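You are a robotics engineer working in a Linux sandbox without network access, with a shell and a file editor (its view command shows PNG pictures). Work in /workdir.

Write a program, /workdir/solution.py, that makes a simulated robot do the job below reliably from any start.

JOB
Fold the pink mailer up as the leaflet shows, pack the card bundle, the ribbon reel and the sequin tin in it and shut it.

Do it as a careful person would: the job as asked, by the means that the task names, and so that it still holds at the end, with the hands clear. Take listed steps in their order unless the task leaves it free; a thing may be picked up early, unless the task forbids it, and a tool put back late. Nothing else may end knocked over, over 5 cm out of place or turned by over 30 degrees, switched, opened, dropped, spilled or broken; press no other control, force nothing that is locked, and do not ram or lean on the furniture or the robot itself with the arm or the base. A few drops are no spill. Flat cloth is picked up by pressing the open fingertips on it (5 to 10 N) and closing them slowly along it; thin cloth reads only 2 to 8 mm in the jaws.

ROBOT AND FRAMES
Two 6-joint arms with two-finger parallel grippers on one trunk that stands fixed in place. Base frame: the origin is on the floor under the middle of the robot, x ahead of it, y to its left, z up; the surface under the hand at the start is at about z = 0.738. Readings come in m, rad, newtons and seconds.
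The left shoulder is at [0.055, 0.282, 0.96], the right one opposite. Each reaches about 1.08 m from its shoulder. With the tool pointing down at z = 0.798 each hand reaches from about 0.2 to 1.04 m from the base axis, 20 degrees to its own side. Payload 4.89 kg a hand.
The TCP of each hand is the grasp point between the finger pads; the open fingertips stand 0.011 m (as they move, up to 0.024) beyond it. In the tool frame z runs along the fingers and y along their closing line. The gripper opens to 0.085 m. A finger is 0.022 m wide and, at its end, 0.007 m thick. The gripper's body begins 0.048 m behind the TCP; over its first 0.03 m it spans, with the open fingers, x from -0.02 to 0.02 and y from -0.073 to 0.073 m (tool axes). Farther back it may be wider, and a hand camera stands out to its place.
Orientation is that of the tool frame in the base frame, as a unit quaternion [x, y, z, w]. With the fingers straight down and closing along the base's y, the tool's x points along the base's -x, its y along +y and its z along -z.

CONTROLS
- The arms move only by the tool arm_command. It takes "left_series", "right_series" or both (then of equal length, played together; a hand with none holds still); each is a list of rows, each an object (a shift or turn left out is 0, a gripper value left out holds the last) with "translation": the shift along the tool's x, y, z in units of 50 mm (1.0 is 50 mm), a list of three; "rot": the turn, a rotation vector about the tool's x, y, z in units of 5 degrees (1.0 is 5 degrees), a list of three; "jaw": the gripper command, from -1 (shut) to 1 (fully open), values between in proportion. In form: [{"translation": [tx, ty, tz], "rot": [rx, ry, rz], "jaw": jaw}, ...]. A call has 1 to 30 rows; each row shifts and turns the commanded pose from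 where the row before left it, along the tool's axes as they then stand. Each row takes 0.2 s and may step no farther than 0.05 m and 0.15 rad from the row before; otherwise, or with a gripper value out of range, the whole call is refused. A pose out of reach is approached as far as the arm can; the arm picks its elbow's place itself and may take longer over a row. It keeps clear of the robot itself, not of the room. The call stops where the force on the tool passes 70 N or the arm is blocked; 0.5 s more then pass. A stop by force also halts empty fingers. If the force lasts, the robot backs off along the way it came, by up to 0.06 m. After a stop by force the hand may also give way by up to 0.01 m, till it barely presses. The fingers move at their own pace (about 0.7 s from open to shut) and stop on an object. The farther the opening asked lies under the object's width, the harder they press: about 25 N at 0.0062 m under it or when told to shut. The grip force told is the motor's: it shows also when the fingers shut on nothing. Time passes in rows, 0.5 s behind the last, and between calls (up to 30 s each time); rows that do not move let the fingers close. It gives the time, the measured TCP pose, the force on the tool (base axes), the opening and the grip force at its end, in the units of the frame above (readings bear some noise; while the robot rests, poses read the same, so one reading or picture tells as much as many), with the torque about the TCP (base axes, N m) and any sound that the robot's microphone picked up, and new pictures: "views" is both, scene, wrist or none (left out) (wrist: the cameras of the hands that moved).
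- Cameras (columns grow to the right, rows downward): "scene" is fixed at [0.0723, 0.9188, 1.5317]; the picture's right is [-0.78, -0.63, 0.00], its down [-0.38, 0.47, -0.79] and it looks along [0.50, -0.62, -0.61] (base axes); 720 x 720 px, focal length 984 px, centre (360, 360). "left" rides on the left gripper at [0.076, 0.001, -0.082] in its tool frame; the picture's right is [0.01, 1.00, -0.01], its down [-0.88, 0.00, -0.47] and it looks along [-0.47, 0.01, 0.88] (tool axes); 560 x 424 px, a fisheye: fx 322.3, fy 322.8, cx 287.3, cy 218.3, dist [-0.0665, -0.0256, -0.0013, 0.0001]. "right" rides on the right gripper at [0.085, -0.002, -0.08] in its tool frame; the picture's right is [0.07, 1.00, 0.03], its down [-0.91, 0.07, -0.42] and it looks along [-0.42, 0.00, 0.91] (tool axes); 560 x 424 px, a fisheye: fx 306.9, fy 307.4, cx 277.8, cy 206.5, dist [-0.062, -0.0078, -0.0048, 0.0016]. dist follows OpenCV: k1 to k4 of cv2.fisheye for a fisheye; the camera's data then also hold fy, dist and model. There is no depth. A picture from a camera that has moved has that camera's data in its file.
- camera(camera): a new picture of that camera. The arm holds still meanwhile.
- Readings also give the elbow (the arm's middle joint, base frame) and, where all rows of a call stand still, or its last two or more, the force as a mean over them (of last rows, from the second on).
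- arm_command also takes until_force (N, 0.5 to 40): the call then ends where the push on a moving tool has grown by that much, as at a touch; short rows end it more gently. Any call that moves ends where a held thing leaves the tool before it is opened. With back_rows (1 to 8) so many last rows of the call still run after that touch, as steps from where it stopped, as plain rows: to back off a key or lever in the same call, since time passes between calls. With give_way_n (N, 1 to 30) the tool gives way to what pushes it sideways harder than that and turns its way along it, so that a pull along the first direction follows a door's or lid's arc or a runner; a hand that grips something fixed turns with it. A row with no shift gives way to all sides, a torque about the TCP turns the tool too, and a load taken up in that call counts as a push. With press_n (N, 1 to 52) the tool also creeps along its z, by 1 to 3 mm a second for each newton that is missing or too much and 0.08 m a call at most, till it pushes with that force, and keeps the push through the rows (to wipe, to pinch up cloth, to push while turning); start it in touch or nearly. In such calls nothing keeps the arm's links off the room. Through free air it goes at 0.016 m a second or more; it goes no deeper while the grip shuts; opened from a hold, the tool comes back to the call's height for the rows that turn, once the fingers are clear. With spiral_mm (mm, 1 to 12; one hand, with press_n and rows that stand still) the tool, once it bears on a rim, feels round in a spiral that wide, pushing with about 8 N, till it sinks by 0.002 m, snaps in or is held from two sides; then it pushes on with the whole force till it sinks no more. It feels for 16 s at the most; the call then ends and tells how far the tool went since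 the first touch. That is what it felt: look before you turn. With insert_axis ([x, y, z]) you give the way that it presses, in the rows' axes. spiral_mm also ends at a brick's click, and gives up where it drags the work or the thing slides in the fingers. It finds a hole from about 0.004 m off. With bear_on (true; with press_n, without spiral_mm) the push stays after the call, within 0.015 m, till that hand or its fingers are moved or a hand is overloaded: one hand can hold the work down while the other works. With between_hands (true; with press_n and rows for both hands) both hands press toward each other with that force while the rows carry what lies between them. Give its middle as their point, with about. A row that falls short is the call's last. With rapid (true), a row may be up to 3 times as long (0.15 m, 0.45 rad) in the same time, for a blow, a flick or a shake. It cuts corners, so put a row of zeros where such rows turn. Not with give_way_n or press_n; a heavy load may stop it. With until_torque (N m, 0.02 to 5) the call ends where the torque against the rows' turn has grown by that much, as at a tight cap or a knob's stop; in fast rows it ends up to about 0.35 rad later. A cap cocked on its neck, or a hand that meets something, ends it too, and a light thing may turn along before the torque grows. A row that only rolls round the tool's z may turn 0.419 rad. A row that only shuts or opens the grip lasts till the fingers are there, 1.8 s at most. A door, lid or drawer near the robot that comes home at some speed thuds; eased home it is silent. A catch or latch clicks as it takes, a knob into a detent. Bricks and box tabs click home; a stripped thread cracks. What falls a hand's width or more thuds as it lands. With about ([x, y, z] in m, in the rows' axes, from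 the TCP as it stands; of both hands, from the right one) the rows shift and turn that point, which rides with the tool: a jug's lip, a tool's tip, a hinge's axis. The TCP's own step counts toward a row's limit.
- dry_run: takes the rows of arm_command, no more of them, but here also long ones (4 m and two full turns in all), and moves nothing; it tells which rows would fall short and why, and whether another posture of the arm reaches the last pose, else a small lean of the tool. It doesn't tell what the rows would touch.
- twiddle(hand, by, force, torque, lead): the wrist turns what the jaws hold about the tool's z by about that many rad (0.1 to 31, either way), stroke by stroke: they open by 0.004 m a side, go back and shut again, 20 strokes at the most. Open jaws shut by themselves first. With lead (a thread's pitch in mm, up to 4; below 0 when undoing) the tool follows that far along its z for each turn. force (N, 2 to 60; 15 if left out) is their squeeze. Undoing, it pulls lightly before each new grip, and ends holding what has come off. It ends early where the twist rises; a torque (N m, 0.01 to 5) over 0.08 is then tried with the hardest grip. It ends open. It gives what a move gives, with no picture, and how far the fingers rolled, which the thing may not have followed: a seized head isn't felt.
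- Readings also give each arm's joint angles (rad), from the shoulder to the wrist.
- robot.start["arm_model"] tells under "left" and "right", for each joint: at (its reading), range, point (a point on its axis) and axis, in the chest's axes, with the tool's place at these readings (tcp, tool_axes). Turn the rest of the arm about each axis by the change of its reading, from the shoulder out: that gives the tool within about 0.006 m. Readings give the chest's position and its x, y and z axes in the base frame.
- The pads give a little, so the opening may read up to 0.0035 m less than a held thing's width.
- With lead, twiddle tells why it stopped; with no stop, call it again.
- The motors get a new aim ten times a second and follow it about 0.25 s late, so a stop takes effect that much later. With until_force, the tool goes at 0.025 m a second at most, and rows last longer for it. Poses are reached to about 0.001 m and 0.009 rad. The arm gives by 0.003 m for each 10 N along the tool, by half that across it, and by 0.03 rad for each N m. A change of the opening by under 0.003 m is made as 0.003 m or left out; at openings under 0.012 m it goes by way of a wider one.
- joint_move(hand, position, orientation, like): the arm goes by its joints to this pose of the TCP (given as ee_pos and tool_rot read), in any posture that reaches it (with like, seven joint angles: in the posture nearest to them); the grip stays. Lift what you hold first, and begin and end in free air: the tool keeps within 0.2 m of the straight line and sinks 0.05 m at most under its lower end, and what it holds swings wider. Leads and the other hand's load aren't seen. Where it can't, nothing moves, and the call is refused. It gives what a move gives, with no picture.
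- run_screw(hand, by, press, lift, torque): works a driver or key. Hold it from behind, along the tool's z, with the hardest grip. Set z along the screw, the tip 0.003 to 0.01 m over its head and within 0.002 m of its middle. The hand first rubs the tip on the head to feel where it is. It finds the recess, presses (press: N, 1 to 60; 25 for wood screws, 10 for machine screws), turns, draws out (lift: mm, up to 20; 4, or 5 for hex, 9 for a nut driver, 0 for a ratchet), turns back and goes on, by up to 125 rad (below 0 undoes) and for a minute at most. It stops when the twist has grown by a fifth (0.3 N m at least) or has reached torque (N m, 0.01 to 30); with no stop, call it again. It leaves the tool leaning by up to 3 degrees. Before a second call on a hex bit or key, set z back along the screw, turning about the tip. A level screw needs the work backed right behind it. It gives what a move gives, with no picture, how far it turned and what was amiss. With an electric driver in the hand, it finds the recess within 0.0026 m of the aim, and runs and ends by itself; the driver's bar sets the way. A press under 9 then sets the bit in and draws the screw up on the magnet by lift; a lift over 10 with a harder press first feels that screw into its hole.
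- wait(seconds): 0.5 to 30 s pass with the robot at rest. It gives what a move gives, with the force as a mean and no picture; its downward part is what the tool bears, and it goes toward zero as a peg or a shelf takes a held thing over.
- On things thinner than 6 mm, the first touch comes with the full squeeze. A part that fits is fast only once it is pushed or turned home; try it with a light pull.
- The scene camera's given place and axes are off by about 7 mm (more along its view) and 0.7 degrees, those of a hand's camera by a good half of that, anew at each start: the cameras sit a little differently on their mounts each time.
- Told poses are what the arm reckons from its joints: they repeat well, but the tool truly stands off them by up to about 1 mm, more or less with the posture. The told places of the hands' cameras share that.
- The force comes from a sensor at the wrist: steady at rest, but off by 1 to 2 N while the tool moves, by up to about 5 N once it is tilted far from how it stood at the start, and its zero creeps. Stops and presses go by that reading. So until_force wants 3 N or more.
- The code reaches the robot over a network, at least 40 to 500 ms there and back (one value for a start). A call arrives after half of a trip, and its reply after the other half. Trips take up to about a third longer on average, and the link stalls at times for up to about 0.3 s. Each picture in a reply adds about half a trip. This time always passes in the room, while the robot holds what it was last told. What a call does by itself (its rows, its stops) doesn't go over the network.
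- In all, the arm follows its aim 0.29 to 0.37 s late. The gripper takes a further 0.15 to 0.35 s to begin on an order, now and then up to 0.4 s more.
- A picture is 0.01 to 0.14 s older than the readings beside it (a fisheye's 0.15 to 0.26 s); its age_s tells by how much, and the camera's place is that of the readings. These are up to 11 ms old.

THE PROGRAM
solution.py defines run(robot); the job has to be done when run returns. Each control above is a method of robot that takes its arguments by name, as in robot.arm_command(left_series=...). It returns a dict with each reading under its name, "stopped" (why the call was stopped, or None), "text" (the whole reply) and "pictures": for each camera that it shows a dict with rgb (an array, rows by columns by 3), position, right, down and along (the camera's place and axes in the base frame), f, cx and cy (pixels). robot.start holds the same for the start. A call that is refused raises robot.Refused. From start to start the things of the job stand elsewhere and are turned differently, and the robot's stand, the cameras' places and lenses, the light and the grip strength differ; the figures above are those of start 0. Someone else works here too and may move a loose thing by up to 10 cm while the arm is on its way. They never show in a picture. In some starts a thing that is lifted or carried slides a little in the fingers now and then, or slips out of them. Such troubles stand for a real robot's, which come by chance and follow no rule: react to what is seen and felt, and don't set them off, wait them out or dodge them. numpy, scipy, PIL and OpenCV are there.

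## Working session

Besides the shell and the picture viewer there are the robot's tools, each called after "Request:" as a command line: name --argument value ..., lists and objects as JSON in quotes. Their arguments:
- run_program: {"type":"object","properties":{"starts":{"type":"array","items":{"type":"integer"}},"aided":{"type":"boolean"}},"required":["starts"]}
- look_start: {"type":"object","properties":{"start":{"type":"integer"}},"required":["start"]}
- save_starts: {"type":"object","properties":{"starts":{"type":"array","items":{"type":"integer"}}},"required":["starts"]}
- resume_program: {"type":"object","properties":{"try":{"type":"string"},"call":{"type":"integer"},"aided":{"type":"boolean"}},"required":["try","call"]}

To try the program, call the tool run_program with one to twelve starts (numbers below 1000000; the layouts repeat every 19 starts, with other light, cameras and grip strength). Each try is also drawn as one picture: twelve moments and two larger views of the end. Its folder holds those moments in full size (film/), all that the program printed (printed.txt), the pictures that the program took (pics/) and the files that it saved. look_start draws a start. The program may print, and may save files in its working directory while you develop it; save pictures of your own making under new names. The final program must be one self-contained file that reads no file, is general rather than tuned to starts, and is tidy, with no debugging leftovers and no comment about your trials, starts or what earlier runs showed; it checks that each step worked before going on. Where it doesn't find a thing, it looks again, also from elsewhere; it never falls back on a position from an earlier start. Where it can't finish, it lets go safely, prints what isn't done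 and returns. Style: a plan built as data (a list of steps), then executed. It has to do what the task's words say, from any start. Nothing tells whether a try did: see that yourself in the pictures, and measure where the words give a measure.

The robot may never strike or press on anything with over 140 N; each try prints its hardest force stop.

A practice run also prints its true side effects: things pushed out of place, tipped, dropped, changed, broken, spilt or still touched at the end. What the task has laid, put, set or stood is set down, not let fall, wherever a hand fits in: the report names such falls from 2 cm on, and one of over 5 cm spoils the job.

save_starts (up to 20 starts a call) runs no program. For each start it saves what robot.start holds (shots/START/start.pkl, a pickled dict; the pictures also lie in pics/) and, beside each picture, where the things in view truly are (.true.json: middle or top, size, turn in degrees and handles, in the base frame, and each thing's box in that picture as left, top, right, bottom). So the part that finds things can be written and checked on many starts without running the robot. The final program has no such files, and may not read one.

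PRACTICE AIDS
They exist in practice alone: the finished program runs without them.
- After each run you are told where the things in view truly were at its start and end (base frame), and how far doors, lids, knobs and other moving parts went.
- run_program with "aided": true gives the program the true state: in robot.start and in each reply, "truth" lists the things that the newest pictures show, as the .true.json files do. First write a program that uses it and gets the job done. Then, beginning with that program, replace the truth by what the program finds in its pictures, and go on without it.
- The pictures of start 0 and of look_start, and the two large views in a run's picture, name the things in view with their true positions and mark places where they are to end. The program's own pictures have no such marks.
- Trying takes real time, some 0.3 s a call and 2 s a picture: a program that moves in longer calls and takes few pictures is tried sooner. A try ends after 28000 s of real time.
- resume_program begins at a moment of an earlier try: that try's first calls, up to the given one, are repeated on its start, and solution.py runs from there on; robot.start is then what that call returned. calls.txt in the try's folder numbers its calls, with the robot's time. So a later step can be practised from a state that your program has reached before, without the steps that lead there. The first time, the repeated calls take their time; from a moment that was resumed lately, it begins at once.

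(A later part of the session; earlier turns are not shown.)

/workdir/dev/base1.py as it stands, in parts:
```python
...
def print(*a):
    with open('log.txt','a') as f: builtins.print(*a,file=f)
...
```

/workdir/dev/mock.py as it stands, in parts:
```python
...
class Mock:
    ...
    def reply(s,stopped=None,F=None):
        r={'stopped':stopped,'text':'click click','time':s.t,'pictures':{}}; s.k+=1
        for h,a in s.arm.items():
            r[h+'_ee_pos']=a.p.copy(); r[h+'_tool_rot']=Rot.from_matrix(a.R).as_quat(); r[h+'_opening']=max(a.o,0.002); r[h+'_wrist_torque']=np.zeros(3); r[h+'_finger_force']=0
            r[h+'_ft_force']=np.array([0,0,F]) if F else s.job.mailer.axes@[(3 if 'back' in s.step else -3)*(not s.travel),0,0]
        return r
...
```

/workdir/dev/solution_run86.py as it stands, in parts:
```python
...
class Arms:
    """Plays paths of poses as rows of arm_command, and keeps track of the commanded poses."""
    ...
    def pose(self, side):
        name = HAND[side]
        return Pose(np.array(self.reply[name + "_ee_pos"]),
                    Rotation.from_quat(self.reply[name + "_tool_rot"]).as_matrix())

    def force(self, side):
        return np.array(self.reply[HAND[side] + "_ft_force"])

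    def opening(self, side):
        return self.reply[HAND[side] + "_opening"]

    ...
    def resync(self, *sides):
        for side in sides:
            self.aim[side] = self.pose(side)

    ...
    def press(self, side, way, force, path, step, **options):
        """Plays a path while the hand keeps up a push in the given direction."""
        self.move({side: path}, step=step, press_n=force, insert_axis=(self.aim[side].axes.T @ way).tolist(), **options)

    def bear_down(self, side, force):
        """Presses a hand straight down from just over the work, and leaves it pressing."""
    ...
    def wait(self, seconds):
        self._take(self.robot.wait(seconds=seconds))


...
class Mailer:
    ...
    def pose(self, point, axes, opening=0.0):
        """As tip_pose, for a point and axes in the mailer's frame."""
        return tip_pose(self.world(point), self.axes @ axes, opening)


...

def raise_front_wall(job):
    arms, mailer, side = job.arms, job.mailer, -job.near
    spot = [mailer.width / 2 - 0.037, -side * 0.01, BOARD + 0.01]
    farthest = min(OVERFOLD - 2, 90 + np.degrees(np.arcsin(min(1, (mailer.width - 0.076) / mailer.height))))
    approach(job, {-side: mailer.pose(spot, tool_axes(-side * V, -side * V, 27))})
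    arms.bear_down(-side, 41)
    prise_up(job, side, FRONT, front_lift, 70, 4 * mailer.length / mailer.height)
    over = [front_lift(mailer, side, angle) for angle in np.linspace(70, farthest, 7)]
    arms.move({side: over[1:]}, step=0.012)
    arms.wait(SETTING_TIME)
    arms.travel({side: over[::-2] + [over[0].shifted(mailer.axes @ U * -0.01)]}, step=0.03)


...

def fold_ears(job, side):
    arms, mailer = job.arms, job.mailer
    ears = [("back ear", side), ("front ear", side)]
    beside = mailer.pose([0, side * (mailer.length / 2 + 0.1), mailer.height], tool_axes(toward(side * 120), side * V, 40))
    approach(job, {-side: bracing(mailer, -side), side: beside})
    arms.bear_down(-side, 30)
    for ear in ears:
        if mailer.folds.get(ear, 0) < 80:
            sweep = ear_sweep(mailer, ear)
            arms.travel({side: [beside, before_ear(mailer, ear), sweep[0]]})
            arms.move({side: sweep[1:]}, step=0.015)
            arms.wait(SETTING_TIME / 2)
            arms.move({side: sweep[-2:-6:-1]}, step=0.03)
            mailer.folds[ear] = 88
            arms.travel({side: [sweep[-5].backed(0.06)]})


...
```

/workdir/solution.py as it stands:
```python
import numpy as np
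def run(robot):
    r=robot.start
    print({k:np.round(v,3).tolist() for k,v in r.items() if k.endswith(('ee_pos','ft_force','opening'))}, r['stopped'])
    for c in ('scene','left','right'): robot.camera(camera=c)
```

```bash
cd /workdir && cat src/b_mailer.py src/c_vision.py
```

```text
# ------------------------------------------------------------------ mailer

@dataclass
class Mailer:
    """The mailer as rigid panels on hinges. A point is named by where it lies in the flat blank."""
    origin: np.ndarray      # on the table, under the middle of the floor
    yaw: float
    length: float           # of the floor, along V
    width: float            # of the floor, along U
    height: float
    folds: dict = field(default_factory=dict)    # {panel: angle of its crease}

    @property
    def axes(self):
        return turn(UP, self.yaw)

    @property
    def ear_line(self):
        return self.length / 2 - 0.0032

    @property
    def ear_length(self):
        return 0.462 * self.width

    @property
    def roll_line(self):
        return self.length / 2 + self.height - 0.0005

    @property
    def side_end(self):
        return self.roll_line + RIM + self.height - 0.0015

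    @property
    def lid_line(self):
        return self.width / 2 + self.height - 0.0005

    @property
    def tuck_line(self):
        return self.lid_line + self.width - 0.003

    @property
    def tuck_length(self):
        return self.height - 0.006

    @property
    def wing_line(self):
        return self.length / 2 - 0.0108

    @property
    def wing_depth(self):
        return self.height - 0.01

    @property
    def top(self):
        """The height of the highest corner."""
        return max(self.folded(panel, self.outline(panel))[:, 2].max() for panel in PANELS)

    def rolled(self, side):
        return self.folds.get(("rim", side)) == 90

    def springy(self, panel):
        """Whether a panel has been bent and is not locked by a rolled side wall."""
        if panel in (FRONT, BACK):
            return panel in self.folds and not any(map(self.rolled, HAND))
        return BACK in self.folds if panel == LID else panel in self.folds and not self.rolled(panel[1])

    def hinge(self, panel):
        """A panel's parent, a point of its crease and the way it runs from there. A panel is (kind, side)."""
        kind, side = panel
        return {
            "front": (None, -self.width / 2 * U, -U),
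            "back": (None, self.width / 2 * U, U),
            "lid": (BACK, self.lid_line * U, U),
            "tuck": (LID, self.tuck_line * U, U),
            "wing": (LID, side * self.wing_line * V, side * V),
            "front ear": (FRONT, side * self.ear_line * V, side * V),
            "back ear": (BACK, side * self.ear_line * V, side * V),
            "outer": (None, side * self.length / 2 * V, side * V),
            "rim": (("outer", side), side * self.roll_line * V, side * V),
            "inner": (("rim", side), side * (self.roll_line + RIM) * V, side * V),
        }[kind]

    def outline(self, panel):
        """The corners of a panel, or for None of the floor, in the flat blank."""
        kind, side = panel or ("floor", 0)
        wall, height, width, ear, wing = self.width / 2, self.height, self.width, self.ear_length, self.wing_depth
        quarter = np.radians([0, 22, 45, 68, 90])
        ear_shape = [(wall + 0.002, 0), (wall + 0.003, ear), (wall + height - 0.018, ear),
                     (wall + height - 0.0045, 0.55 * ear), (wall + height - 0.002, 0)]
        wing_shape = [(0.001, 0), (0.09 * width, 0.41 * wing), (0.24 * width, 0.74 * wing), (0.44 * width, wing),
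                      (0.75 * width, wing), (width - 0.009, 0)]
        tuck_shape = [(0, 0), *zip(self.tuck_length - 0.014 * (1 - np.sin(quarter)), 0.014 * (np.cos(quarter) - 1))]
        half = np.array({
            "floor": [(-wall, self.length / 2), (wall, self.length / 2)],
            "front": [(-wall, self.ear_line), (-wall - height, self.ear_line)],
            "back": [(wall, self.ear_line), (self.lid_line, self.ear_line)],
            "lid": [(self.lid_line, self.wing_line), (self.tuck_line, self.wing_line)],
            "tuck": np.add(tuck_shape, (self.tuck_line, self.wing_line - 0.005)),
            "wing": np.add(wing_shape, (self.lid_line, self.wing_line)),
            "front ear": np.add(ear_shape, (0, self.ear_line)) * (-1, 1),
            "back ear": np.add(ear_shape, (0, self.ear_line)),
            "outer": [(wall + 0.001, self.length / 2), (wall + 0.001, self.roll_line)],
            "rim": [(wall - 0.001, self.roll_line), (wall - 0.001, self.roll_line + RIM)],
            "inner": [(wall - 0.003, self.roll_line + RIM), (wall - 0.0057, self.side_end)],
        }[kind])
        if not side:
            half = np.vstack([half, half[::-1] * (1, -1)])
        elif kind in ("outer", "rim", "inner"):
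            half = np.vstack([half, half[::-1] * (-1, 1)])
        return np.column_stack([half * (1, side or 1), np.full(len(half), BOARD / 2)])

    def placing(self, panel, folds=None):
        """The turn and shift that take a panel from the flat blank to where these folds put it."""
        folds = {**self.folds, **(folds or {})}
        axes, shift = np.eye(3), np.zeros(3)
        while panel is not None:
            parent, point, outward = self.hinge(panel)
            if folds.get(panel):
                pivot = point + UP * BOARD / 2
                fold = turn(np.cross(outward, UP), folds[panel])
                axes, shift = fold @ axes, fold @ (shift - pivot) + pivot
            panel = parent
        return axes, shift

    def folded(self, panel, points, folds=None):
        """Where points of a panel lie in the mailer's frame."""
        axes, shift = self.placing(panel, folds)
        return np.asarray(points, float) @ axes.T + shift

    def world(self, points):
        return self.origin + np.asarray(points, float) @ self.axes.T

    def local(self, points):
        return (np.asarray(points, float) - self.origin) @ self.axes

    def distances(self, points):
        """About how far these points of the base frame are from the card."""
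        each = []
        for panel in PANELS:
            (axes, shift), corners = self.placing(panel), self.outline(panel)
            flat = (self.local(points) - shift) @ axes
            each.append(np.linalg.norm(flat - np.clip(flat, corners.min(axis=0), corners.max(axis=0)), axis=-1))
        return np.min(each, axis=0)

    def pose(self, point, axes, opening=0.0):
        """As tip_pose, for a point and axes in the mailer's frame."""
        return tip_pose(self.world(point), self.axes @ axes, opening)


USUAL_MAILER = 0.196, 0.121, 0.07
FRONT, BACK, LID, TUCK = ("front", 0), ("back", 0), ("lid", 0), ("tuck", 0)
PANELS = [None, FRONT, BACK, LID, TUCK] + [
    (kind, side) for kind in ("wing", "front ear", "back ear", "outer", "rim", "inner") for side in HAND]


@dataclass
class Gift:
    """A thing to pack: a flat block or a flat disc."""
    name: str
    top: np.ndarray         # the middle of its upper face
    length: float
    width: float
    yaw: Optional[float]    # of its length; None for a disc

    def distances(self, points):
        """How far these points of the base frame are from it."""
        offsets = (points - self.top) @ turn(UP, self.yaw or 0)
        if self.yaw is None:
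            beyond = [np.hypot(offsets[:, 0], offsets[:, 1]) - self.width / 2]
        else:
            beyond = [abs(offsets[:, 0]) - self.length / 2, abs(offsets[:, 1]) - self.width / 2]
        return np.linalg.norm(np.maximum([*beyond, offsets[:, 2]], 0), axis=0)


GIFTS = BUNDLE, REEL, TIN = "card bundle", "ribbon reel", "sequin tin"
GIFT_HEIGHT = 0.017


# ------------------------------------------------------------------ vision

BLACK = 0.3     # the robot's fingers are darker than this share of the table's light
COARSE = 3      # the rough search looks at every third pixel


class Camera:
    """What is learnt about a camera: the table's tint in its pictures, and how it sits off its told place."""

    def __init__(self, picture):
        self.mount = np.zeros(6)    # a shift and a turn in the camera's axes
        log = np.log(smoothed(picture) + 8).reshape(-1, 3)
        tints = (log - log[:, 1:2])[log[:, 1] > np.percentile(log[:, 1], 60)]
        self.white = np.median(tints, axis=0)
        for _ in range(3):
            off = abs(tints - self.white).max(axis=1)
            self.white = np.median(tints[off <= np.median(off)], axis=0)


def smoothed(picture):
    return cv2.GaussianBlur(np.asarray(picture["rgb"], np.float32), (0, 0), 0.7)


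class View:
    """A picture, with maps of its colours. Red and blue are told against green."""

    def __init__(self, picture, camera):
        self.picture, self.mount, rgb = picture, camera.mount, smoothed(picture)
        self.light = rgb.max(axis=2) / np.percentile(rgb.max(axis=2), 85)
        red, self.green, blue = np.moveaxis(np.log(rgb + 8) - camera.white, 2, 0)
        self.red, self.blue = red - self.green, blue - self.green
        self.pink = self.red + self.blue
        washed_out = (rgb[..., 0] > 245) & (rgb[..., 1] < 230) & (self.red > 0.04)
        card = ((self.red > 0.13) | washed_out) & (self.blue > -0.13) & (self.blue < 0.12 + 0.4 * self.red) & (self.light > 0.15)
        self.votes = np.where(card, 1.0, -1.0 * (self.light > BLACK))[::COARSE, ::COARSE].copy()

    @property
    def placing(self):
        told = np.column_stack([self.picture[name] for name in ("right", "down", "along")])
        return self.picture["position"] + told @ self.mount[:3], told @ Rotation.from_rotvec(self.mount[3:]).as_matrix()

    def pixels(self, points):
        lens, (eye, axes) = self.picture, self.placing
        rays = (points - eye) @ axes
        across = np.hypot(rays[..., 0], rays[..., 1]) + 1e-9
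        angle = np.minimum(np.arctan2(across, rays[..., 2]), 1.3)
        if lens.get("model") == "fisheye":
            radius = angle * np.polyval([*lens["dist"][::-1], 1], angle ** 2)
        else:
            radius = np.tan(angle)
        focal = lens["f"], lens.get("fy", lens["f"])
        return (radius / across)[..., None] * rays[..., :2] * focal + (lens["cx"], lens["cy"])

    @staticmethod
    def sample(image, pixels):
        return ndimage.map_coordinates(image, [pixels[..., 1], pixels[..., 0]], order=1)


def rims(mailer):
    """Points round each panel, in the mailer's frame."""
    outlines = [mailer.folded(panel, mailer.outline(panel)) for panel in PANELS]
    return [np.linspace(corners, np.roll(corners, -1, axis=0), 3, endpoint=False, axis=1).reshape(-1, 3)
            for corners in outlines]


def covered_votes(mailer, views, outlines=None):
    """The votes of the pixels where the mailer would show."""
    outlines, votes = outlines or rims(mailer), [[]]
    points, ends = mailer.world(np.vstack(outlines)), np.cumsum([0] + [len(outline) for outline in outlines])
    for view in views:
        pixels, covered = (view.pixels(points) * 16 / COARSE).astype(np.int32), np.zeros(view.votes.shape, np.uint8)
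        for first, last in zip(ends, ends[1:]):
            cv2.fillPoly(covered, [pixels[first:last]], 1, shift=4)
        votes.append(view.votes[covered.view(bool)])
    return np.concatenate(votes)


def overlap(mailer, views, outlines=None):
    """By how much the pink pixels outnumber the others where the mailer would show."""
    return covered_votes(mailer, views, outlines).sum()


def purity(mailer, views):
    """The share of pink pixels where the mailer would show."""
    votes = covered_votes(mailer, views)
    return (votes > 0).sum() / (1 + np.count_nonzero(votes))


def moved(mailer, x=0.0, y=0.0, yaw=0.0, folds=()):
    """The mailer shifted and turned by so much, with these (panel, angle) added to its folds."""
    folds = {panel: float(np.clip(mailer.folds.get(panel, 0) + by, -10, 125)) for panel, by in folds}
    return replace(mailer, origin=mailer.origin + (x, y, 0), yaw=mailer.yaw + yaw, folds={**mailer.folds, **folds})


def settle(mailer, views, loose=()):
    """Shifts the mailer and turns its loose panels in ever smaller strides while that covers more pink."""
    best = overlap(mailer, views)
    for stride in (28, 16, 8, 4, 2):
        changes = [change for by in (stride, -stride) for change in (
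            {"x": by * 0.002}, {"y": by * 0.002}, {"yaw": by}, *({"folds": [(panel, 2 * by)]} for panel in loose),
            *({"folds": [(panel, 2 * by), (mailer.hinge(panel)[0], -by)]}
              for panel in loose if mailer.hinge(panel)[0] in loose))]
        improved = True
        while improved:
            score, number = max((overlap(moved(mailer, **change), views), number) for number, change in enumerate(changes))
            improved = score > best + 0.003 * abs(best)
            if improved:
                best, mailer = score, moved(mailer, **changes[number])
    return mailer


def search(mailer, views):
    """Looks for the mailer, folded as it is, all over the table in front of the robot."""
    outlines = rims(mailer)
    yaws = mailer.yaw + np.arange(-60, 61, 30) if mailer.folds else np.arange(-180, 180, 30)
    places = [replace(mailer, origin=np.array([x, y, mailer.origin[2]]), yaw=yaw)
              for x, y, yaw in product(np.arange(0.3, 0.95, 0.07), np.arange(-0.56, 0.57, 0.07), yaws)]
    places.sort(key=lambda place: -covered_votes(place, views, outlines).clip(-0.4).sum())
    return max((settle(place, views) for place in places[:12]), key=lambda place: overlap(place, views, outlines))


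def has_moved(mailer, views):
    """Whether the views show the mailer clearly off its place."""
    found = settle(mailer, views)
    return np.linalg.norm(found.origin - mailer.origin) > 0.015 and overlap(mailer, views) < 0.8 * overlap(found, views)


def card_depths(mailer, eye, points, without=False):
    """Where each ray from the eye first meets the mailer, without one panel, as a share of the way to its point."""
    eye, rays = mailer.local(eye), mailer.local(points) - mailer.local(eye)
    nearest = np.full(len(rays), np.inf)
    for panel in set(PANELS) - {without}:
        axes, shift = mailer.placing(panel)
        start, ways, corners = (eye - shift) @ axes, rays @ axes, mailer.outline(panel)
        depth = (BOARD / 2 - start[2]) / (ways[:, 2] + 1e-12)
        hits = start + depth[:, None] * ways
        sides = np.cross(np.roll(corners, -1, axis=0) - corners, hits[:, None] - corners)[..., 2]
        met = ((sides > 0).all(axis=1) | (sides < 0).all(axis=1)) & (depth > 0) & (depth < nearest)
        nearest[met] = depth[met]
    return nearest


def edge_points(mailer, marks):
    """Places marks, each (panel's number, edge's number, share of that edge, face), in the base frame.

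    Gives the points and the directions of their edges.
    """
    points, ways = np.zeros((2, len(marks), 3))
    for number in np.unique(marks[:, 0]).astype(int):
        rows = marks[:, 0] == number
        corners, edges = mailer.outline(PANELS[number]), marks[rows, 1].astype(int)
        axes, shift = mailer.placing(PANELS[number])
        along = corners[edges] - corners[edges - 1]
        flat = corners[edges - 1] + marks[rows, 2:3] * along + marks[rows, 3:] * UP * BOARD / 2
        points[rows], ways[rows] = flat @ axes.T + shift, along @ axes.T
    return mailer.world(points), ways @ mailer.axes.T


def silhouette(mailer, eye):
    """Marks on those edges that the eye sees against the room, and for each the way off the card."""
    marks = []
    for number, panel in enumerate(PANELS):
        (axes, shift), corners = mailer.placing(panel), mailer.outline(panel)
        face = np.sign((mailer.local(eye) - shift) @ axes[:, 2]) / 2
        for edge, span in enumerate(np.linalg.norm(corners - np.roll(corners, 1, axis=0), axis=1)):
            count = int(span / 0.007)
            marks += [(number, edge, (index + 0.5) / count, face) for index in range(count)]
    marks = np.array(marks)
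    points, ways = edge_points(mailer, marks)
    off = np.cross(ways, points - eye)
    off /= np.linalg.norm(off, axis=1, keepdims=True)
    card = np.array([card_depths(mailer, eye, points + by * off) < np.inf for by in (-0.009, -0.003, 0.003, 0.009)])
    sense = (card[0] & card[1] & ~card[2] & ~card[3]).astype(int) - (~card[0] & ~card[1] & card[2] & card[3])
    return marks[sense != 0], (off * sense[:, None])[sense != 0]


def find_drops(view, image, points, off, reach, darkest):
    """Looks, so far to both sides of an outline, for where an image falls off, away from what is darker than darkest.

    Gives which points found an edge, its pixels, and the directions of the search.
    """
    pixels = view.pixels(points)
    normals = view.pixels(points + 0.001 * off) - pixels
    scale = np.linalg.norm(normals, axis=1, keepdims=True) + 1e-9
    normals, limits = normals / scale, np.clip(scale * reach * 1000, 3, 60)
    steps = np.arange(-limits.max() - 4, limits.max() + 4, 0.5)
    lines = pixels[:, None] + steps[:, None] * normals[:, None]
    drop = -8 * ndimage.gaussian_filter1d(view.sample(image, lines), 2.5, axis=1, order=1)
    drop *= ndimage.minimum_filter1d(view.sample(view.light, lines) > darkest, 15, axis=1) * (abs(steps) <= limits)
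    best = np.argmax(drop * (1 - 0.3 * abs(steps) / limits), axis=1)
    peak = np.maximum(drop, 0) ** 4 * (abs(steps - steps[best, None]) < 2.2)
    found = drop[np.arange(len(best)), best] > 0.1
    shifts = peak[found] @ steps / peak[found].sum(axis=1)
    return found, pixels[found] + shifts[:, None] * normals[found], normals[found]


def match_edges(mailer, view, reach):
    """As find_drops, for where the pink ends round the mailer. The points are told by their marks."""
    marks, off = silhouette(mailer, view.placing[0])
    found, pixels, normals = find_drops(view, view.pink, edge_points(mailer, marks)[0], off, reach, BLACK)
    return marks[found], pixels, normals


def softened(misses):
    """Misses for a least-squares fit, with the large ones counting less."""
    return np.sign(misses) * np.sqrt(np.log1p(misses ** 2))


def fit_mailer(mailer, views, reaches, loose=(), survey=False):
    """Moves the mailer, and turns its loose panels, until its silhouette matches the views.

    A survey also finds its sizes, the table's height and the cameras' mounts.
    Gives the mailer and the number of marks that agree.
    """
    mounts = list({id(view.mount): view.mount for view in views}.values()) if survey else []
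    guess = np.concatenate([mailer.origin[:2], [mailer.yaw], [mailer.folds.get(panel, 0) for panel in loose]])
    spread = np.array([0.03, 0.03, 10] + [8] * len(loose))
    if survey:
        guess = np.concatenate([guess, [mailer.origin[2], mailer.length, mailer.width, mailer.height], *mounts])
        spread = np.concatenate([spread, [0.01] * 4, ([0.003] * 3 + [0.007] * 3) * len(mounts)])

    def built(changes):
        (x, y, yaw), angles, rest = np.split(guess + changes * spread, [3, 3 + len(loose)])
        trial = replace(mailer, origin=np.array([x, y, mailer.origin[2]]), yaw=yaw,
                        folds={**mailer.folds, **dict(zip(loose, angles))})
        if survey:
            trial.origin[2], trial.length, trial.width, trial.height = rest[:4]
            for mount, values in zip(mounts, rest[4:].reshape(-1, 6)):
                mount[:] = values
        return trial

    def misses(changes, matches):
        marks, pixels, normals = map(np.concatenate, zip(*matches))
        points = np.split(edge_points(built(changes), marks)[0], np.cumsum([len(match[0]) for match in matches]))
        seen = np.concatenate([view.pixels(its_points) for view, its_points in zip(views, points)])
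        return ((seen - pixels) * normals).sum(axis=1)

    def costs(changes, matches, blur):
        return np.concatenate([softened(misses(changes, matches) / blur), changes])

    changes = np.zeros(len(guess))
    for reach in reaches:
        matches = [match_edges(built(changes), view, reach) for view in views]
        changes = least_squares(costs, changes, args=(matches, 200 * reach), max_nfev=12).x
    agreeing = int((abs(misses(changes, matches)) < 1.5).sum())
    return built(changes), agreeing


def scan_fold(mailer, views, panel):
    """The angle at which the cut edges of a panel lie on the strongest edges in the views, also against other card."""
    corners, angles, strengths = mailer.outline(panel), np.arange(-9, 121, 1.5), []
    marks = np.array([(PANELS.index(panel), edge, share, 0) for edge in range(1, len(corners))
                      for share in np.arange(0.1, 1, 0.005 / np.linalg.norm(corners[edge] - corners[edge - 1]))])
    points, ways = np.concatenate([edge_points(replace(mailer, folds={**mailer.folds, panel: angle}), marks)
                                   for angle in angles], axis=1)
    for view in views:
        eye, pixels = view.placing[0], view.pixels(points)
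        along = view.pixels(points + 0.01 * ways) - pixels
        across = along[:, ::-1] * (1, -1) / np.linalg.norm(along, axis=1, keepdims=True)
        lines = pixels + np.arange(-2, 3)[:, None, None] * across
        shown = (view.sample(view.light, lines).max(axis=0) > BLACK) & (card_depths(mailer, eye, points, panel) > 0.99)
        strengths.append(np.where(shown, np.minimum(np.ptp(view.sample(view.green, lines), axis=0), 0.3), 0.1))
    return angles[np.reshape(strengths, (len(views), len(angles), -1)).sum(axis=(0, 2)).argmax()]


def likely_bends(mailer, views, side):
    """The mailer in those shapes of a side wall that cover the most pink, for when that wall has failed to lock."""
    shapes = [replace(mailer, folds={**mailer.folds, ("outer", side): angle, ("rim", side): bend / 2, ("inner", side): bend / 2})
              for angle, bend in product(range(20, 91, 10), range(0, 161, 20))]
    return sorted(shapes, key=lambda shape: overlap(shape, views))[-4:]


def measure(mailer, views, worked=()):
    """The mailer as the views show it, or None. The worked panels may stand far from where they are expected."""
    flaps = [panel for panel in PANELS if panel and panel[0] in ("front ear", "back ear", "wing")]
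    walls = [panel for panel in PANELS if panel not in flaps and (panel in worked or mailer.springy(panel))]
    guesses = [mailer, settle(mailer, views, [panel for panel in worked if panel in walls])]
    guesses += [replace(mailer, folds={**mailer.folds, **dict.fromkeys(worked, 0)})] if worked else []
    for side in HAND:
        guesses += likely_bends(guesses[1], views, side) if mailer.springy(("rim", side)) else []
    fits = [fit_mailer(guess, views, (0.015, 0.007, 0.003), walls) for guess in guesses]
    mailer, agreeing = max(fits, key=lambda fit: fit[1] * purity(fit[0], views[:2]) ** 2 + 10 * (fit is fits[0]))
    for panel in worked:
        if panel in flaps or panel == LID and mailer.folds[LID] > 80:
            mailer.folds[panel] = scan_fold(mailer, views, panel)
    return mailer if agreeing > (250 if any(purity(mailer, [view]) > 0.8 for view in views) else 350) else None
```

```bash
cd /workdir && for d in runs/085_*; do echo "# $d"; awk '/^== raise_front_wall/{p=1} /^== fold_ears -1/{p=0} p' $d/log.txt | grep -E "^==|seen|F=|B=" | sed -E 's/\|box.*//; s/[lr] (F|e|o)[^;]*;//g; s/\[[^]]*\]//g' | tr -s ' ' | tr '\n' '|' | sed -E 's/raise_front_//g; s/fold_ears/fe/g' | cut -c1-620; echo; done
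```

```text
# runs/085_start215
== wall t=181 call=41 B=67 Lbe=-1 Rbe=-1 |50 prise_up:16 F=72|51 :8 [ F=124 |54 withdraw:7 F=72 | seen 330 front wall=73/72|== fe 1 t=226 call=54 F=72 B=67 Lbe=-1 Rbe=-1 |61 fe:10 B=61 Lbe=154|66 fe:10 F=62 Lfe=149| seen 418 left back ear=88/88 left front ear=84/85|

# runs/085_start217
== wall t=141 call=34 B=72 Rw=1 |43 prise_up:16 [ F=71 |44 :8 [ F=113 B=70|46 :10 [ F=66| seen 415 front wall=67/66|== fe 1 t=187 call=47 F=66 B=70 Rw=1 |54 fe:10 B=62 Lbe=151|59 fe:10 F=56 Lfe=148| seen 464 left back ear=87/86 left front ear=84/85|

# runs/085_start223
== wall t=234 call=53 B=66 |62 prise_up:16 [ F=71 |63 :8 F=131|65 :10 F=77| seen 389 front wall=79/77|== fe 1 t=279 call=66 F=77 B=66 |73 fe:10 B=63 Lbe=156|78 fe:10 F=66 Lfe=150| seen 465 left back ear=88/89 left front ear=86/86|

# runs/085_start224
== wall t=119 call=28 B=74 |31 :5 B=72|37 prise_up:16 [ F=71|38 :8 F=133|40 :10 F=78| seen 435 front wall=79/77|== fe 1 t=166 call=41 F=77 B=71 |47 fe:10 B=63 Lbe=152|52 fe:10 l; F=68 Lfe=150| seen 507 left back ear=92/89 left front ear=86/86|

# runs/085_start225
== wall t=178 call=41 B=67 |50 prise_up:16 [ F=70 |51 :8 [ F=122|54 withdraw:7 F=72 | seen 297 front wall=73/72|== fe 1 t=224 call=54 F=72 B=67 |61 fe:10 l; B=63 Lbe=154|66 fe:10 F=62 Lfe=148| seen 347 left back ear=88/88 left front ear=87/85|

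# runs/085_start226
== wall t=151 call=40 B=70 Lbe=-1 Rbe=-1 |49 prise_up:16 [ F=72 |50 :8 F=132|52 :10 F=77| seen 411 front wall=78/77|== fe 1 t=195 call=53 F=77 B=70 Lbe=-1 Rbe=-1 |59 fe:10 l; B=65 Lbe=155|64 fe:10 l; F=67 Lfe=152| seen 487 left back ear=88/89 left front ear=86/86|

# runs/085_start227
== wall t=135 call=34 B=71 Lbe=-1 Rbe=-1 Rw=1 |44 prise_up:16 F=72|45 :8 [ F=122 |48 withdraw:7 F=71 B=70 | seen 427 front wall=73/71|== fe 1 t=181 call=48 F=71 B=70 Lbe=-1 Rbe=-1 Rw=1 |56 fe:10 l; B=62 Lbe=152|61 fe:10 l; F=60 Lfe=149| seen 487 left back ear=87/87 left front ear=87/86|

# runs/085_start228
== wall t=115 call=28 B=75 lid=-1 Lbe=-1 Rbe=-1 |30 approach:6 l; B=72|TROUBLE Failed('stopped in row 8 (left hand): the force on the tool passed its limit at 70 N (the readings are from after the stop); the commanded pose is now the measured one') F=1 B=70 lid=-1 Lbe=-1 Rbe=-1 | seen 596 front wall=1/1|== wall t=150 call=42 F=1 B=71 lid=-1 Lbe=-1 Rbe=-1 |51 prise_up:16 F=72 |52 :8 F=133 stops so far: 1, the hardest at 70 N|54 :10 F=78 stops so far: 1, the hardest at 70 N| seen 425 front wall=79/78|== fe 1 t=198 call=55 F=78 B=70 Lbe=-1 Rbe=-1 |60 fe:10 B=67 Lbe=158 stops so far: 1, the hardest at 70 N|65 fe:10 l

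# runs/085_start229
== wall t=120 call=28 B=75 lid=-2 |30 approach:6 l; B=73|31 :5 B=72|37 prise_up:16 [ F=71|38 :8 F=132|40 :10 F=78| seen 350 front wall=79/77|== fe 1 t=170 call=41 F=77 B=71 lid=-1 |47 fe:10 l; B=67 Lbe=156|52 fe:10 l; F=68 Lfe=152| seen 421 left back ear=88/89 left front ear=88/88|

# runs/085_start230
== wall t=135 call=34 B=71 Lfe=1 Lbe=-1 Rbe=-1 |43 prise_up:16 F=72|44 :8 [ F=122 B=70 |47 withdraw:7 F=71 | seen 435 front wall=73/71|== fe 1 t=181 call=47 F=71 B=69 Lfe=1 Lbe=-1 Rbe=-1 |53 fe:10 B=61 Lbe=152|58 fe:10 l; F=61 Lfe=149| seen 524 left back ear=87/87 left front ear=86/85|

# runs/085_start231
== wall t=140 call=34 B=70 Lbe=-1 Rbe=-1 |43 prise_up:16 [ F=71 |44 :8 F=131|46 :10 F=76| seen 453 front wall=78/76|== fe 1 t=183 call=47 F=76 B=70 Lbe=-1 Rbe=-1 |55 fe:10 B=64 Lbe=156|60 fe:10 l; F=66 Lfe=153| seen 510 left back ear=90/90 left front ear=86/86|

# runs/085_start232
== wall t=155 call=35 B=67 |44 prise_up:16 [ F=71 |45 :8 F=130|47 :10 F=76| seen 371 front wall=78/76|== fe 1 t=200 call=48 F=76 B=67 |54 fe:10 l; B=65 Lbe=156|59 fe:10 l; F=65 Lfe=153| seen 437 left back ear=88/89 left front ear=87/88|
```

```bash
cd /workdir && cat src/*.py > solution.py && cat >> solution.py <<'E'

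def run(robot):
    arms=Arms(robot)
    take=arms._take
    def show(): print(np.round(arms.pose(RIGHT).at,4),np.round(arms.tip(RIGHT),4),np.round(arms.force(RIGHT),1),arms.opening(RIGHT),arms.reply['right_finger_force'],arms.reply['right_wrist_torque'],arms.reply['time'])
    def t(r): take(r); show()
    arms._take=t; show()
    arms.bear_down(RIGHT,30)
    arms.wait(3)
E
```

```text
(no output)
```

Request:
resume_program --try "086_start237" --call 57

```text
start 237: the program ran to its end; ended at 242 s after 4 calls; force stops 0; side effects: hm mailer is still touched; picture: runs/089_start237/film.png
truly, at the start (base frame, m): pink mailer middle [0.516, 0.183, 0.75], turned -123.0 degrees; card bundle middle [0.715, -0.134, 0.764], turned -173.0 degrees; pink mailer inside top [0.52, 0.181, 0.752], turned -123.0 degrees; ribbon reel middle [0.633, -0.157, 0.763], turned -31.0 degrees; sequin tin middle [0.554, -0.205, 0.762], turned 148.0 degrees; spray bottle middle [0.6, -0.451, 0.883], turned -71.0 degrees; gift board middle [0.654, -0.173, 0.752], turned -69.0 degrees; pink mailer front wall middle [0.439, 0.234, 0.75], turned to 0.0 degrees (shut 90.0, open 0.0); pink mailer left front ear middle [0.509, 0.339, 0.75], turned to -0.0 degrees (shut 90.0, open 0.0); pink mailer left outer wall middle [0.592, 0.299, 0.75], turned to -0.0 degrees (shut 90.0, open 0.0); mug middle [0.752, -0.367, 0.794], turned 167.0 degrees; pink mailer left wall top middle [0.614, 0.331, 0.75], turned to 0.0 degrees (shut 90.0, open 0.0); pink mailer back wall middle [0.594, 0.132, 0.75], turned to -0.0 degrees (shut 90.0, open 0.0); pink mailer left back ear middle [0.662, 0.238, 0.75], turned to 0.0 degrees (shut 90.0, open 0.0); pink mailer left inner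 wall middle [0.634, 0.363, 0.75], turned to 0.0 degrees (shut 90.0, open 0.0); pink mailer right front ear middle [0.37, 0.128, 0.75], turned to -0.0 degrees (shut 90.0, open 0.0)
truly, at the end (base frame, m): pink mailer middle [0.608, 0.309, 0.75], turned -90.0 degrees; card bundle middle [0.715, -0.134, 0.764], turned -173.0 degrees; pink mailer inside top [0.612, 0.309, 0.752], turned -90.0 degrees; ribbon reel middle [0.633, -0.157, 0.763], turned -31.0 degrees; sequin tin middle [0.554, -0.205, 0.762], turned 148.0 degrees; pink mailer back wall middle [0.679, 0.309, 0.783], turned to 67.3 degrees (shut 90.0, open 0.0); pink mailer front wall middle [0.536, 0.31, 0.782], turned to 66.4 degrees (shut 90.0, open 0.0); pink mailer left inner wall middle [0.608, 0.525, 0.75], turned to -0.0 degrees (shut 90.0, open 0.0); pink mailer left wall top middle [0.608, 0.487, 0.75], turned to 0.1 degrees (shut 90.0, open 0.0); pink mailer right outer wall middle [0.607, 0.171, 0.75], turned to 0.0 degrees (shut 90.0, open 0.0); pink mailer right back ear middle [0.679, 0.184, 0.781], turned to -0.7 degrees (shut 90.0, open 0.0); pink mailer right front ear middle [0.536, 0.184, 0.781], turned to 0.7 degrees (shut 90.0, open 0.0); pink mailer left outer wall middle [0.608, 0.448, 0.75], turned to 0.0 degrees (shut 90.0, open 0.0); pink mailer left front ear middle [0.536, 0.435, 0.781], turned to 0.0 degrees (shut 90.0, open 0.0); pink mailer left back ear middle [0.679, 0.435, 0.781], turned to -0.7 degrees (shut 90.0, open 0.0); pink mailer right wall top middle [0.607, 0.132, 0.75], turned to 0.1 degrees (shut 90.0, open 0.0)
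truly, parts that move: pink mailer front wall turns from 90 (shut) to 0 (open) degrees: 0 at the start, 0 to 115 on the way, 66.4 at the end; pink mailer left front ear turns from 90 (shut) to 0 (open) degrees: -0 at the start, -0 to -0 on the way, 0 at the end; pink mailer left outer wall turns from 90 (shut) to 0 (open) degrees: -0 at the start, -0 to 0.1 on the way, 0 at the end; pink mailer left wall top turns from 90 (shut) to 0 (open) degrees: 0 at the start, 0 to 0.1 on the way, 0.1 at the end; pink mailer back wall turns from 90 (shut) to 0 (open) degrees: -0 at the start, -0 to 134.8 on the way, 67.3 at the end; pink mailer left back ear turns from 90 (shut) to 0 (open) degrees: 0 at the start, -0.7 to 0 on the way, -0.7 at the end; pink mailer left inner wall turns from 90 (shut) to 0 (open) degrees: 0 at the start, 0 to 0 on the way, -0 at the end; pink mailer right front ear turns from 90 (shut) to 0 (open) degrees: -0 at the start, -0 to 0.7 on the way, 0.7 at the end
[0.608  0.2732 0.7783] [0.6079 0.2781 0.7601] [ 0.1 -0.7  1.2] 0.0604 0.1 [0.05, -0.01, 0.01] 231.2
[0.6083 0.2733 0.7711] [0.6083 0.2781 0.7529] [-6.1 -6.5 27.2] 0.0604 13.7 [-0.17, 0.3, -0.18] 233.4
[0.6078 0.2735 0.77  ] [0.6081 0.2784 0.7524] [ 0.6  2.8 27.7] 0.0628 13.5 [-0.03, -0.01, 0.02] 236.0
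[0.6083 0.2734 0.7698] [0.6085 0.2783 0.7522] [ 0.   1.2 30.3] 0.0628 11.9 [-0.19, -0.15, 0.01] 238.3
[0.6083 0.2734 0.7698] [0.6085 0.2782 0.7522] [ 0.   0.9 30.2] 0.0628 11.6 [-0.15, -0.14, 0.02] 241.9
```

```bash
cd /workdir && for d in runs/085_* runs/062_*; do echo "# $d $(grep -E 'fold_ears:5' $d/log.txt | sed -E 's/fold_ears:5//; s/stops so.*//' | tr '\n' '|')"; done
```

```text
# runs/085_start215 57  r F(-4,-0,24) e(0,0,-8) o71.6; |58  r F(-4,-2,30) o71.9; |59  r F(-3,0,30) o71.9; |74  l F(-3,-2,27) e(1,0,-7) o71.9; |75  l F(-2,2,30) o72.9; |
# runs/085_start217 50  r F(-4,-1,29) e(1,0,-7) o62.1; |51  r F(-3,2,30) o62.4; |52  r F(-3,-0,30) o62.4; |67  l F(-5,4,27) e(0,-0,-7) o62.4; |68  l F(-2,1,31) o62.4; |
# runs/085_start223 69  r F(-3,0,24) e(1,0,-8) o72.1; |70  r F(-4,0,29) o73.2; |71  r F(-3,1,29) o73.2; |85  l F(-2,-3,28) e(1,-1,-7) o72.4; |86  l F(-2,0,29) o72.8; |
# runs/085_start224 44  r F(-2,-2,26) e(1,0,-9) o71.3; |45  r F(-2,-0,29) o72.5; |60  l F(-2,-1,26) e(1,-1,-9) o71.9; |
# runs/085_start225 57  r F(-3,-1,24) e(1,0,-8) o63.6; |58  r F(-4,-1,31) o63.2; |59  r F(-2,1,30) o63.6; |74  l F(-3,-3,29) e(1,-0,-9) o62.8; |75  l F(-1,2,30) o63.2; |
# runs/085_start226 56  r F(-3,-2,24) e(1,1,-7) o75.2; |57  r F(-2,-1,30) o76.0; |72  l F(-4,-1,26) e(1,-0,-8) o74.8; |73  l F(-3,-1,29) o75.2; |
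# runs/085_start227 51  r F(-3,3,25) e(1,0,-9) o69.6; |52  r F(-4,0,30) o71.3; |53  r F(-3,-0,31) o71.6; |54  r F(-1,0,31) o71.6; |69  l F(-4,2,24) e(1,-0,-10) o69.6; |70  l F(-3,0,30) o71.3; |
# runs/085_start228 58  r F(-2,-1,25) e(1,0,-8) o75.6;  |73  l F(-3,-2,26) e(0,-0,-9) o75.9;  |74  l F(-2,1,29) o77.3;  |75  l F(-1,-3,30) o76.6;  |
# runs/085_start229 44  r F(-6,-3,25) e(1,0,-9) o72.9; |45  r F(-4,0,30) o73.3; |60  l F(-4,-3,26) e(0,-0,-9) o72.9; |61  l F(-3,-0,29) o74.0; |62  l F(-1,-2,31) o74.4; |
# runs/085_start230 50  r F(-3,-2,25) e(1,0,-8) o69.5; |51  r F(-1,2,28) o70.5; |66  l F(-5,-0,28) e(1,-0,-9) o70.0; |67  l F(-4,1,29) o71.2; |68  l F(-3,-2,28) o72.0; |69  l F(-2,-1,30) o72.0; |
# runs/085_start231 50  r F(-4,2,25) e(1,0,-8) o73.2; |51  r F(-4,1,31) o74.8; |52  r F(-3,1,30) o74.4; |53  r F(-2,3,30) o74.4; |68  l F(-3,2,28) e(1,-0,-10) o73.2; |69  l F(-2,-1,30) o74.0; |
# runs/085_start232 51  r F(-2,-3,26) e(1,0,-8) o68.1; |52  r F(-1,-1,30) o69.2; |67  l F(-4,-4,27) e(0,-0,-8) o68.9; |68  l F(-3,1,29) e(1,2,-0) o69.7; |
# runs/062_start76 53  r F(-4,-4,26) e(0,0,-7) o75.9; |54  r F(-3,1,29) o76.6; |55  r F(-2,-1,30) o76.9; |70  l F(-3,-4,27) e(0,-0,-7) o75.9; |71  l F(-3,2,29) e(1,2,-0) o76.9; |72  l F(-3,-1,29) o76.9; |
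# runs/062_start79 46  r F(-4,-1,26) e(1,0,-7) o73.3; |47  r F(-3,0,30) o74.1; |48  r F(-2,-0,30) o74.1; |63  l F(-3,3,26) e(1,-1,-9) o73.3; |64  l F(-2,1,30) o74.1; |
# runs/062_start80 53  r F(-3,-5,26) e(1,-0,-8) o65.7; |54  r F(-3,-1,31) e(1,2,-0) o66.3; |55  r F(-1,0,30) o66.3; |70  l F(-3,-3,27) e(1,-0,-7) o65.7; |71  l F(-3,1,31) o66.0; |
# runs/062_start81 46  r F(-5,-0,26) e(-0,-1,-6) o67.3; |47  r F(-3,-1,31) o68.8; |62  l F(-2,-1,25) e(1,-0,-7) o68.8; |63  l F(-2,3,31) o68.8; |
# runs/062_start82 53  r F(-6,-3,25) e(0,0,-8) o69.6; |54  r F(-3,1,30) o71.6; |69  l F(-3,-2,27) e(1,-0,-8) o69.9; |70  l F(-2,-0,30) o71.6; |
# runs/062_start83 46  r F(-4,-4,25) e(1,0,-9) o70.3; |47  r F(-3,-1,30) o70.8; |62  l F(-2,-3,27) e(1,-0,-8) o70.1; |63  l F(-1,2,29) e(1,2,-0) o71.3; |
# runs/062_start84 46  r F(-3,2,26) e(1,-0,-8) o62.7; |47  r F(-2,-1,28) o63.1; |62  l F(-4,3,28) e(1,-0,-7) o62.7; |63  l F(-2,-2,30) o62.7; |
# runs/062_start86 80  r F(-3,-5,27) e(1,0,-7) o59.2; |81  r F(-2,0,30) e(1,2,0) o59.2; |96  l F(-2,-4,27) e(0,-0,-7) o59.2; |97  l F(-3,1,31) e(1,2,-0) o59.5; |98  l F(-1,-2,28) o59.2; |
# runs/062_start87 53  r F(-3,-3,25) e(1,1,-8) o79.1; |54  r F(-2,-0,29) o81.3; |69  l F(-3,-4,27) e(1,-0,-9) o78.0; |70  l F(-3,1,30) o79.7; |
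# runs/062_start88 46  r F(-6,-3,26) e(1,0,-7) o65.5; |47  r F(-3,-4,30) e(2,0,0) o65.5; |62  l F(-5,-2,25) e(0,-0,-8) o65.5; |63  l F(-3,-0,32) o66.1; |
# runs/062_start90 65  r F(-2,-3,23) e(0,-0,-8) o70.7; |66  r F(-1,-2,30) o71.5; |80  l F(-3,-3,27) e(1,0,-8) o71.5; |81  l F(-3,-2,30) o71.2; |82  l F(-3,0,31) o71.2; |
# runs/062_start93 52  r F(-1,-2,23) e(0,0,-8) o74.4; |53  r F(-2,-1,31) o75.2; |68  l F(-2,-5,27) e(1,-0,-8) o74.4; |69  l F(-2,-1,28) o74.8; |
```

```bash
cd /workdir; for s in 217 227 229; do awk '/^== fold_ears/{p=1} /^== raise_side/{p=0} p' runs/085_start$s/log.txt | cut -c1-150; done; cat src/*.py > solution.py && cat >> solution.py <<'E'

def run(robot):
    arms=Arms(robot)
    take=arms._take
    def show(): print(np.round(arms.pose(RIGHT).at,4),np.round(arms.force(RIGHT),1),arms.opening(RIGHT),arms.reply['right_finger_force'])
    def t(r): take(r); show()
    arms._take=t; show()
    for f in (22,26,30,30,34,38,42,46,50):
        arms.press(RIGHT,-UP,f,[],0.002,rest=5,bear_on=True); arms.resync(RIGHT)
        if arms.pose(RIGHT).at[2]<0.762: break
E
```

```text
== fold_ears 1 t=187 call=47 F=66 B=70 Rw=1 |box(1,-1,1) y-0 t0 
48 approach:2 l F(-2,2,2); r o60.5; 
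49 approach:6 l F(-2,2,2); r o60.5; 
50 fold_ears:5 r F(-4,-1,29) e(1,0,-7) o62.1; 
51 fold_ears:5 r F(-3,2,30) o62.4; 
52 fold_ears:5 r F(-3,-0,30) o62.4; 
53 fold_ears:9 l F(-3,3,2); [r F(-4,1,30)] 
54 fold_ears:10 l F(-3,3,2); B=62 Lbe=151
55 fold_ears:11 l F(-3,3,2); r F(-4,0,30) o62.4; 
56 fold_ears:12 l F(-3,2,2); Lbe=86
57 fold_ears:14 l F(-3,2,2); 
58 fold_ears:9 l F(-3,2,1); 
59 fold_ears:10 l F(-1,3,2); F=56 Lfe=148
60 fold_ears:11 l F(-1,2,2); r F(-4,-0,30) o62.4; 
61 fold_ears:12 l F(-3,2,1); Lfe=85
62 fold_ears:14 l F(-3,2,1); 
63 withdraw:7 l F(-3,2,1) e(-2,61,-138); r e(20,124,-203) o59.5;  LEFT-TOOL
64 withdraw:7 l o85.1; r o85.1; 
  seen 464 left back ear=87/86 left front ear=84/85
== fold_ears -1 t=237 call=64 F=55 B=62 Lfe=85 Lbe=86 Rw=1 |box(-0,-1,1) y-0 t0 
65 approach:2 l o60.5; r F(-2,1,-1); 
66 approach:6 l o60.5; r; 
67 fold_ears:5 l F(-5,4,27) e(0,-0,-7) o62.4; 
68 fold_ears:5 l F(-2,1,31) o62.4; 
69 fold_ears:9 [l F(-3,-0,31)] r; Rbe=2
70 fold_ears:10 r; B=59 Rbe=156
71 fold_ears:11 l F(-2,1,31) o62.4; r; 
72 fold_ears:12 r F(-2,2,-0); Rbe=90
73 fold_ears:14 r F(-1,2,-1); 
74 fold_ears:9 r F(-2,1,-0); 
75 fold_ears:10 r; Rfe=156
76 fold_ears:11 l F(-2,1,31) o62.4; r; 
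77 fold_ears:12 r F(-2,1,-0); F=53 Rfe=91
78 fold_ears:14 r F(-2,2,-1); 
79 withdraw:7 l e(20,-122,-201) o59.5; r F(-2,2,-0) e(-12,-62,-135); |box(0,1,1) y-0 t0 LEFT-TOOL
80 withdraw:7 l o85.1; r o85.1; 
  seen 519 right back ear=92/90 right front ear=92/91
== fold_ears 1 t=181 call=48 F=71 B=70 Lbe=-1 Rbe=-1 Rw=1 |box(-1,-0,1) y0 t0 
49 approach:2 l; r o64.7; 
50 approach:6 l; r o64.7; 
51 fold_ears:5 r F(-3,3,25) e(1,0,-9) o69.6; 
52 fold_ears:5 r F(-4,0,30) o71.3; 
53 fold_ears:5 r F(-3,-0,31) o71.6; 
54 fold_ears:5 r F(-1,0,31) o71.6; 
55 fold_ears:9 l; [r F(-2,1,31)] 
56 fold_ears:10 l; B=62 Lbe=152
57 fold_ears:11 l F(-1,2,1); r F(-2,0,31) o71.6; 
58 fold_ears:12 l; Lbe=87
59 fold_ears:14 l; 
60 fold_ears:9 l e(1,0,2); 
61 fold_ears:10 l; F=60 Lfe=149
62 fold_ears:11 l; r F(-2,0,31) o71.6; 
63 fold_ears:12 l; Lfe=87
64 fold_ears:14 l; 
65 withdraw:7 l e(-1,43,-154); r e(19,129,-224) o64.7;  LEFT-TOOL
66 withdraw:7 l o84.8; r o84.8; 
  seen 487 left back ear=87/87 left front ear=87/86
== fold_ears -1 t=231 call=66 F=60 B=62 Lfe=86 Lbe=87 Rbe=-1 Rw=1 |box(0,-1,1) y0 t0 
67 approach:2 l o64.7; r; 
68 approach:6 l o64.7; r; 
69 fold_ears:5 l F(-4,2,24) e(1,-0,-10) o69.6; 
70 fold_ears:5 l F(-3,0,30) o71.3; 
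71 fold_ears:9 [l F(-4,-0,30)] r; Rbe=0
72 fold_ears:10 r F(-2,-3,-0); B=58 Rbe=157
73 fold_ears:11 l F(-3,0,30) o71.3; r F(-2,-3,-0); 
74 fold_ears:12 r; Rbe=92
75 fold_ears:14 r e(2,0,-1); 
76 fold_ears:9 r; 
77 fold_ears:10 r; Rfe=155
78 fold_ears:11 l F(-3,-0,30) o71.3; r; 
79 fold_ears:12 r; F=58 Rfe=89
80 fold_ears:14 r; 
81 withdraw:7 l e(21,-128,-222) o64.7; r e(-10,-44,-148);  LEFT-TOOL
82 withdraw:7 l o84.8; r e(-2,-0,0) o85.1; 
  seen 533 right back ear=93/91 right front ear=90/89
== fold_ears 1 t=170 call=41 F=77 B=71 lid=-1 |box(0,-1,0) y-0 t0 
42 approach:2 l F(0,-3,0); r o70.3; 
43 approach:6 l F(1,-3,0); r o70.3; 
44 fold_ears:5 r F(-6,-3,25) e(1,0,-9) o72.9; 
45 fold_ears:5 r F(-4,0,30) o73.3; 
46 fold_ears:9 l F(1,-3,-0); [r F(-4,-0,30)] 
47 fold_ears:10 l; B=67 Lbe=156
48 fold_ears:11 l F(1,-2,-0); r F(-3,0,30) o73.3; 
49 fold_ears:12 l F(1,-3,-0); Lbe=89
50 fold_ears:14 l F(1,-4,-1); 
51 fold_ears:9 l F(1,-2,0); 
52 fold_ears:10 l; F=68 Lfe=152
53 fold_ears:11 l; r F(-4,-0,30) o73.3; 
54 fold_ears:12 l F(1,-4,-0); Lfe=88
55 fold_ears:14 l F(1,-3,-1); 
56 withdraw:7 l F(1,-3,-1) e(7,45,-164); r e(20,128,-227) o80.3;  LEFT-TOOL
57 withdraw:7 l o85.1; r o85.1; 
  seen 421 left back ear=88/89 left front ear=88/88
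== fold_ears -1 t=221 call=57 F=68 B=66 Lfe=88 Lbe=89 |box(-0,-0,0) y-0 t0 
58 approach:2 l o69.9; r F(-2,1,-1); 
59 approach:6 l o69.9; r; 
60 fold_ears:5 l F(-4,-3,26) e(0,-0,-9) o72.9; 
61 fold_ears:5 l F(-3,-0,29) o74.0; 
62 fold_ears:5 l F(-1,-2,31) o74.4; 
63 fold_ears:9 [l F(-1,-3,30)] r F(-2,2,-1); 
64 fold_ears:10 r F(-2,0,-1) e(0,-0,-2); Rbe=159
65 fold_ears:11 l F(-1,-2,30) o74.4; r F(-3,1,-2) e(0,-0,-2); 
66 fold_ears:12 r e(0,-0,-2); Rbe=93
67 fold_ears:14 r e(0,-0,-2); 
68 fold_ears:9 r; 
69 fold_ears:10 r; Rfe=156
70 fold_ears:11 l F(-1,-2,31) o74.4; r; 
71 fold_ears:12 r F(-2,2,-2); Rfe=90
72 fold_ears:14 r; 
73 withdraw:7 l e(19,-131,-232) o68.4; r e(0,-38,-163);  LEFT-TOOL
74 withdraw:7 l o85.1; r o84.7; 
  seen 465 right back ear=93/92 right front ear=92/90
```

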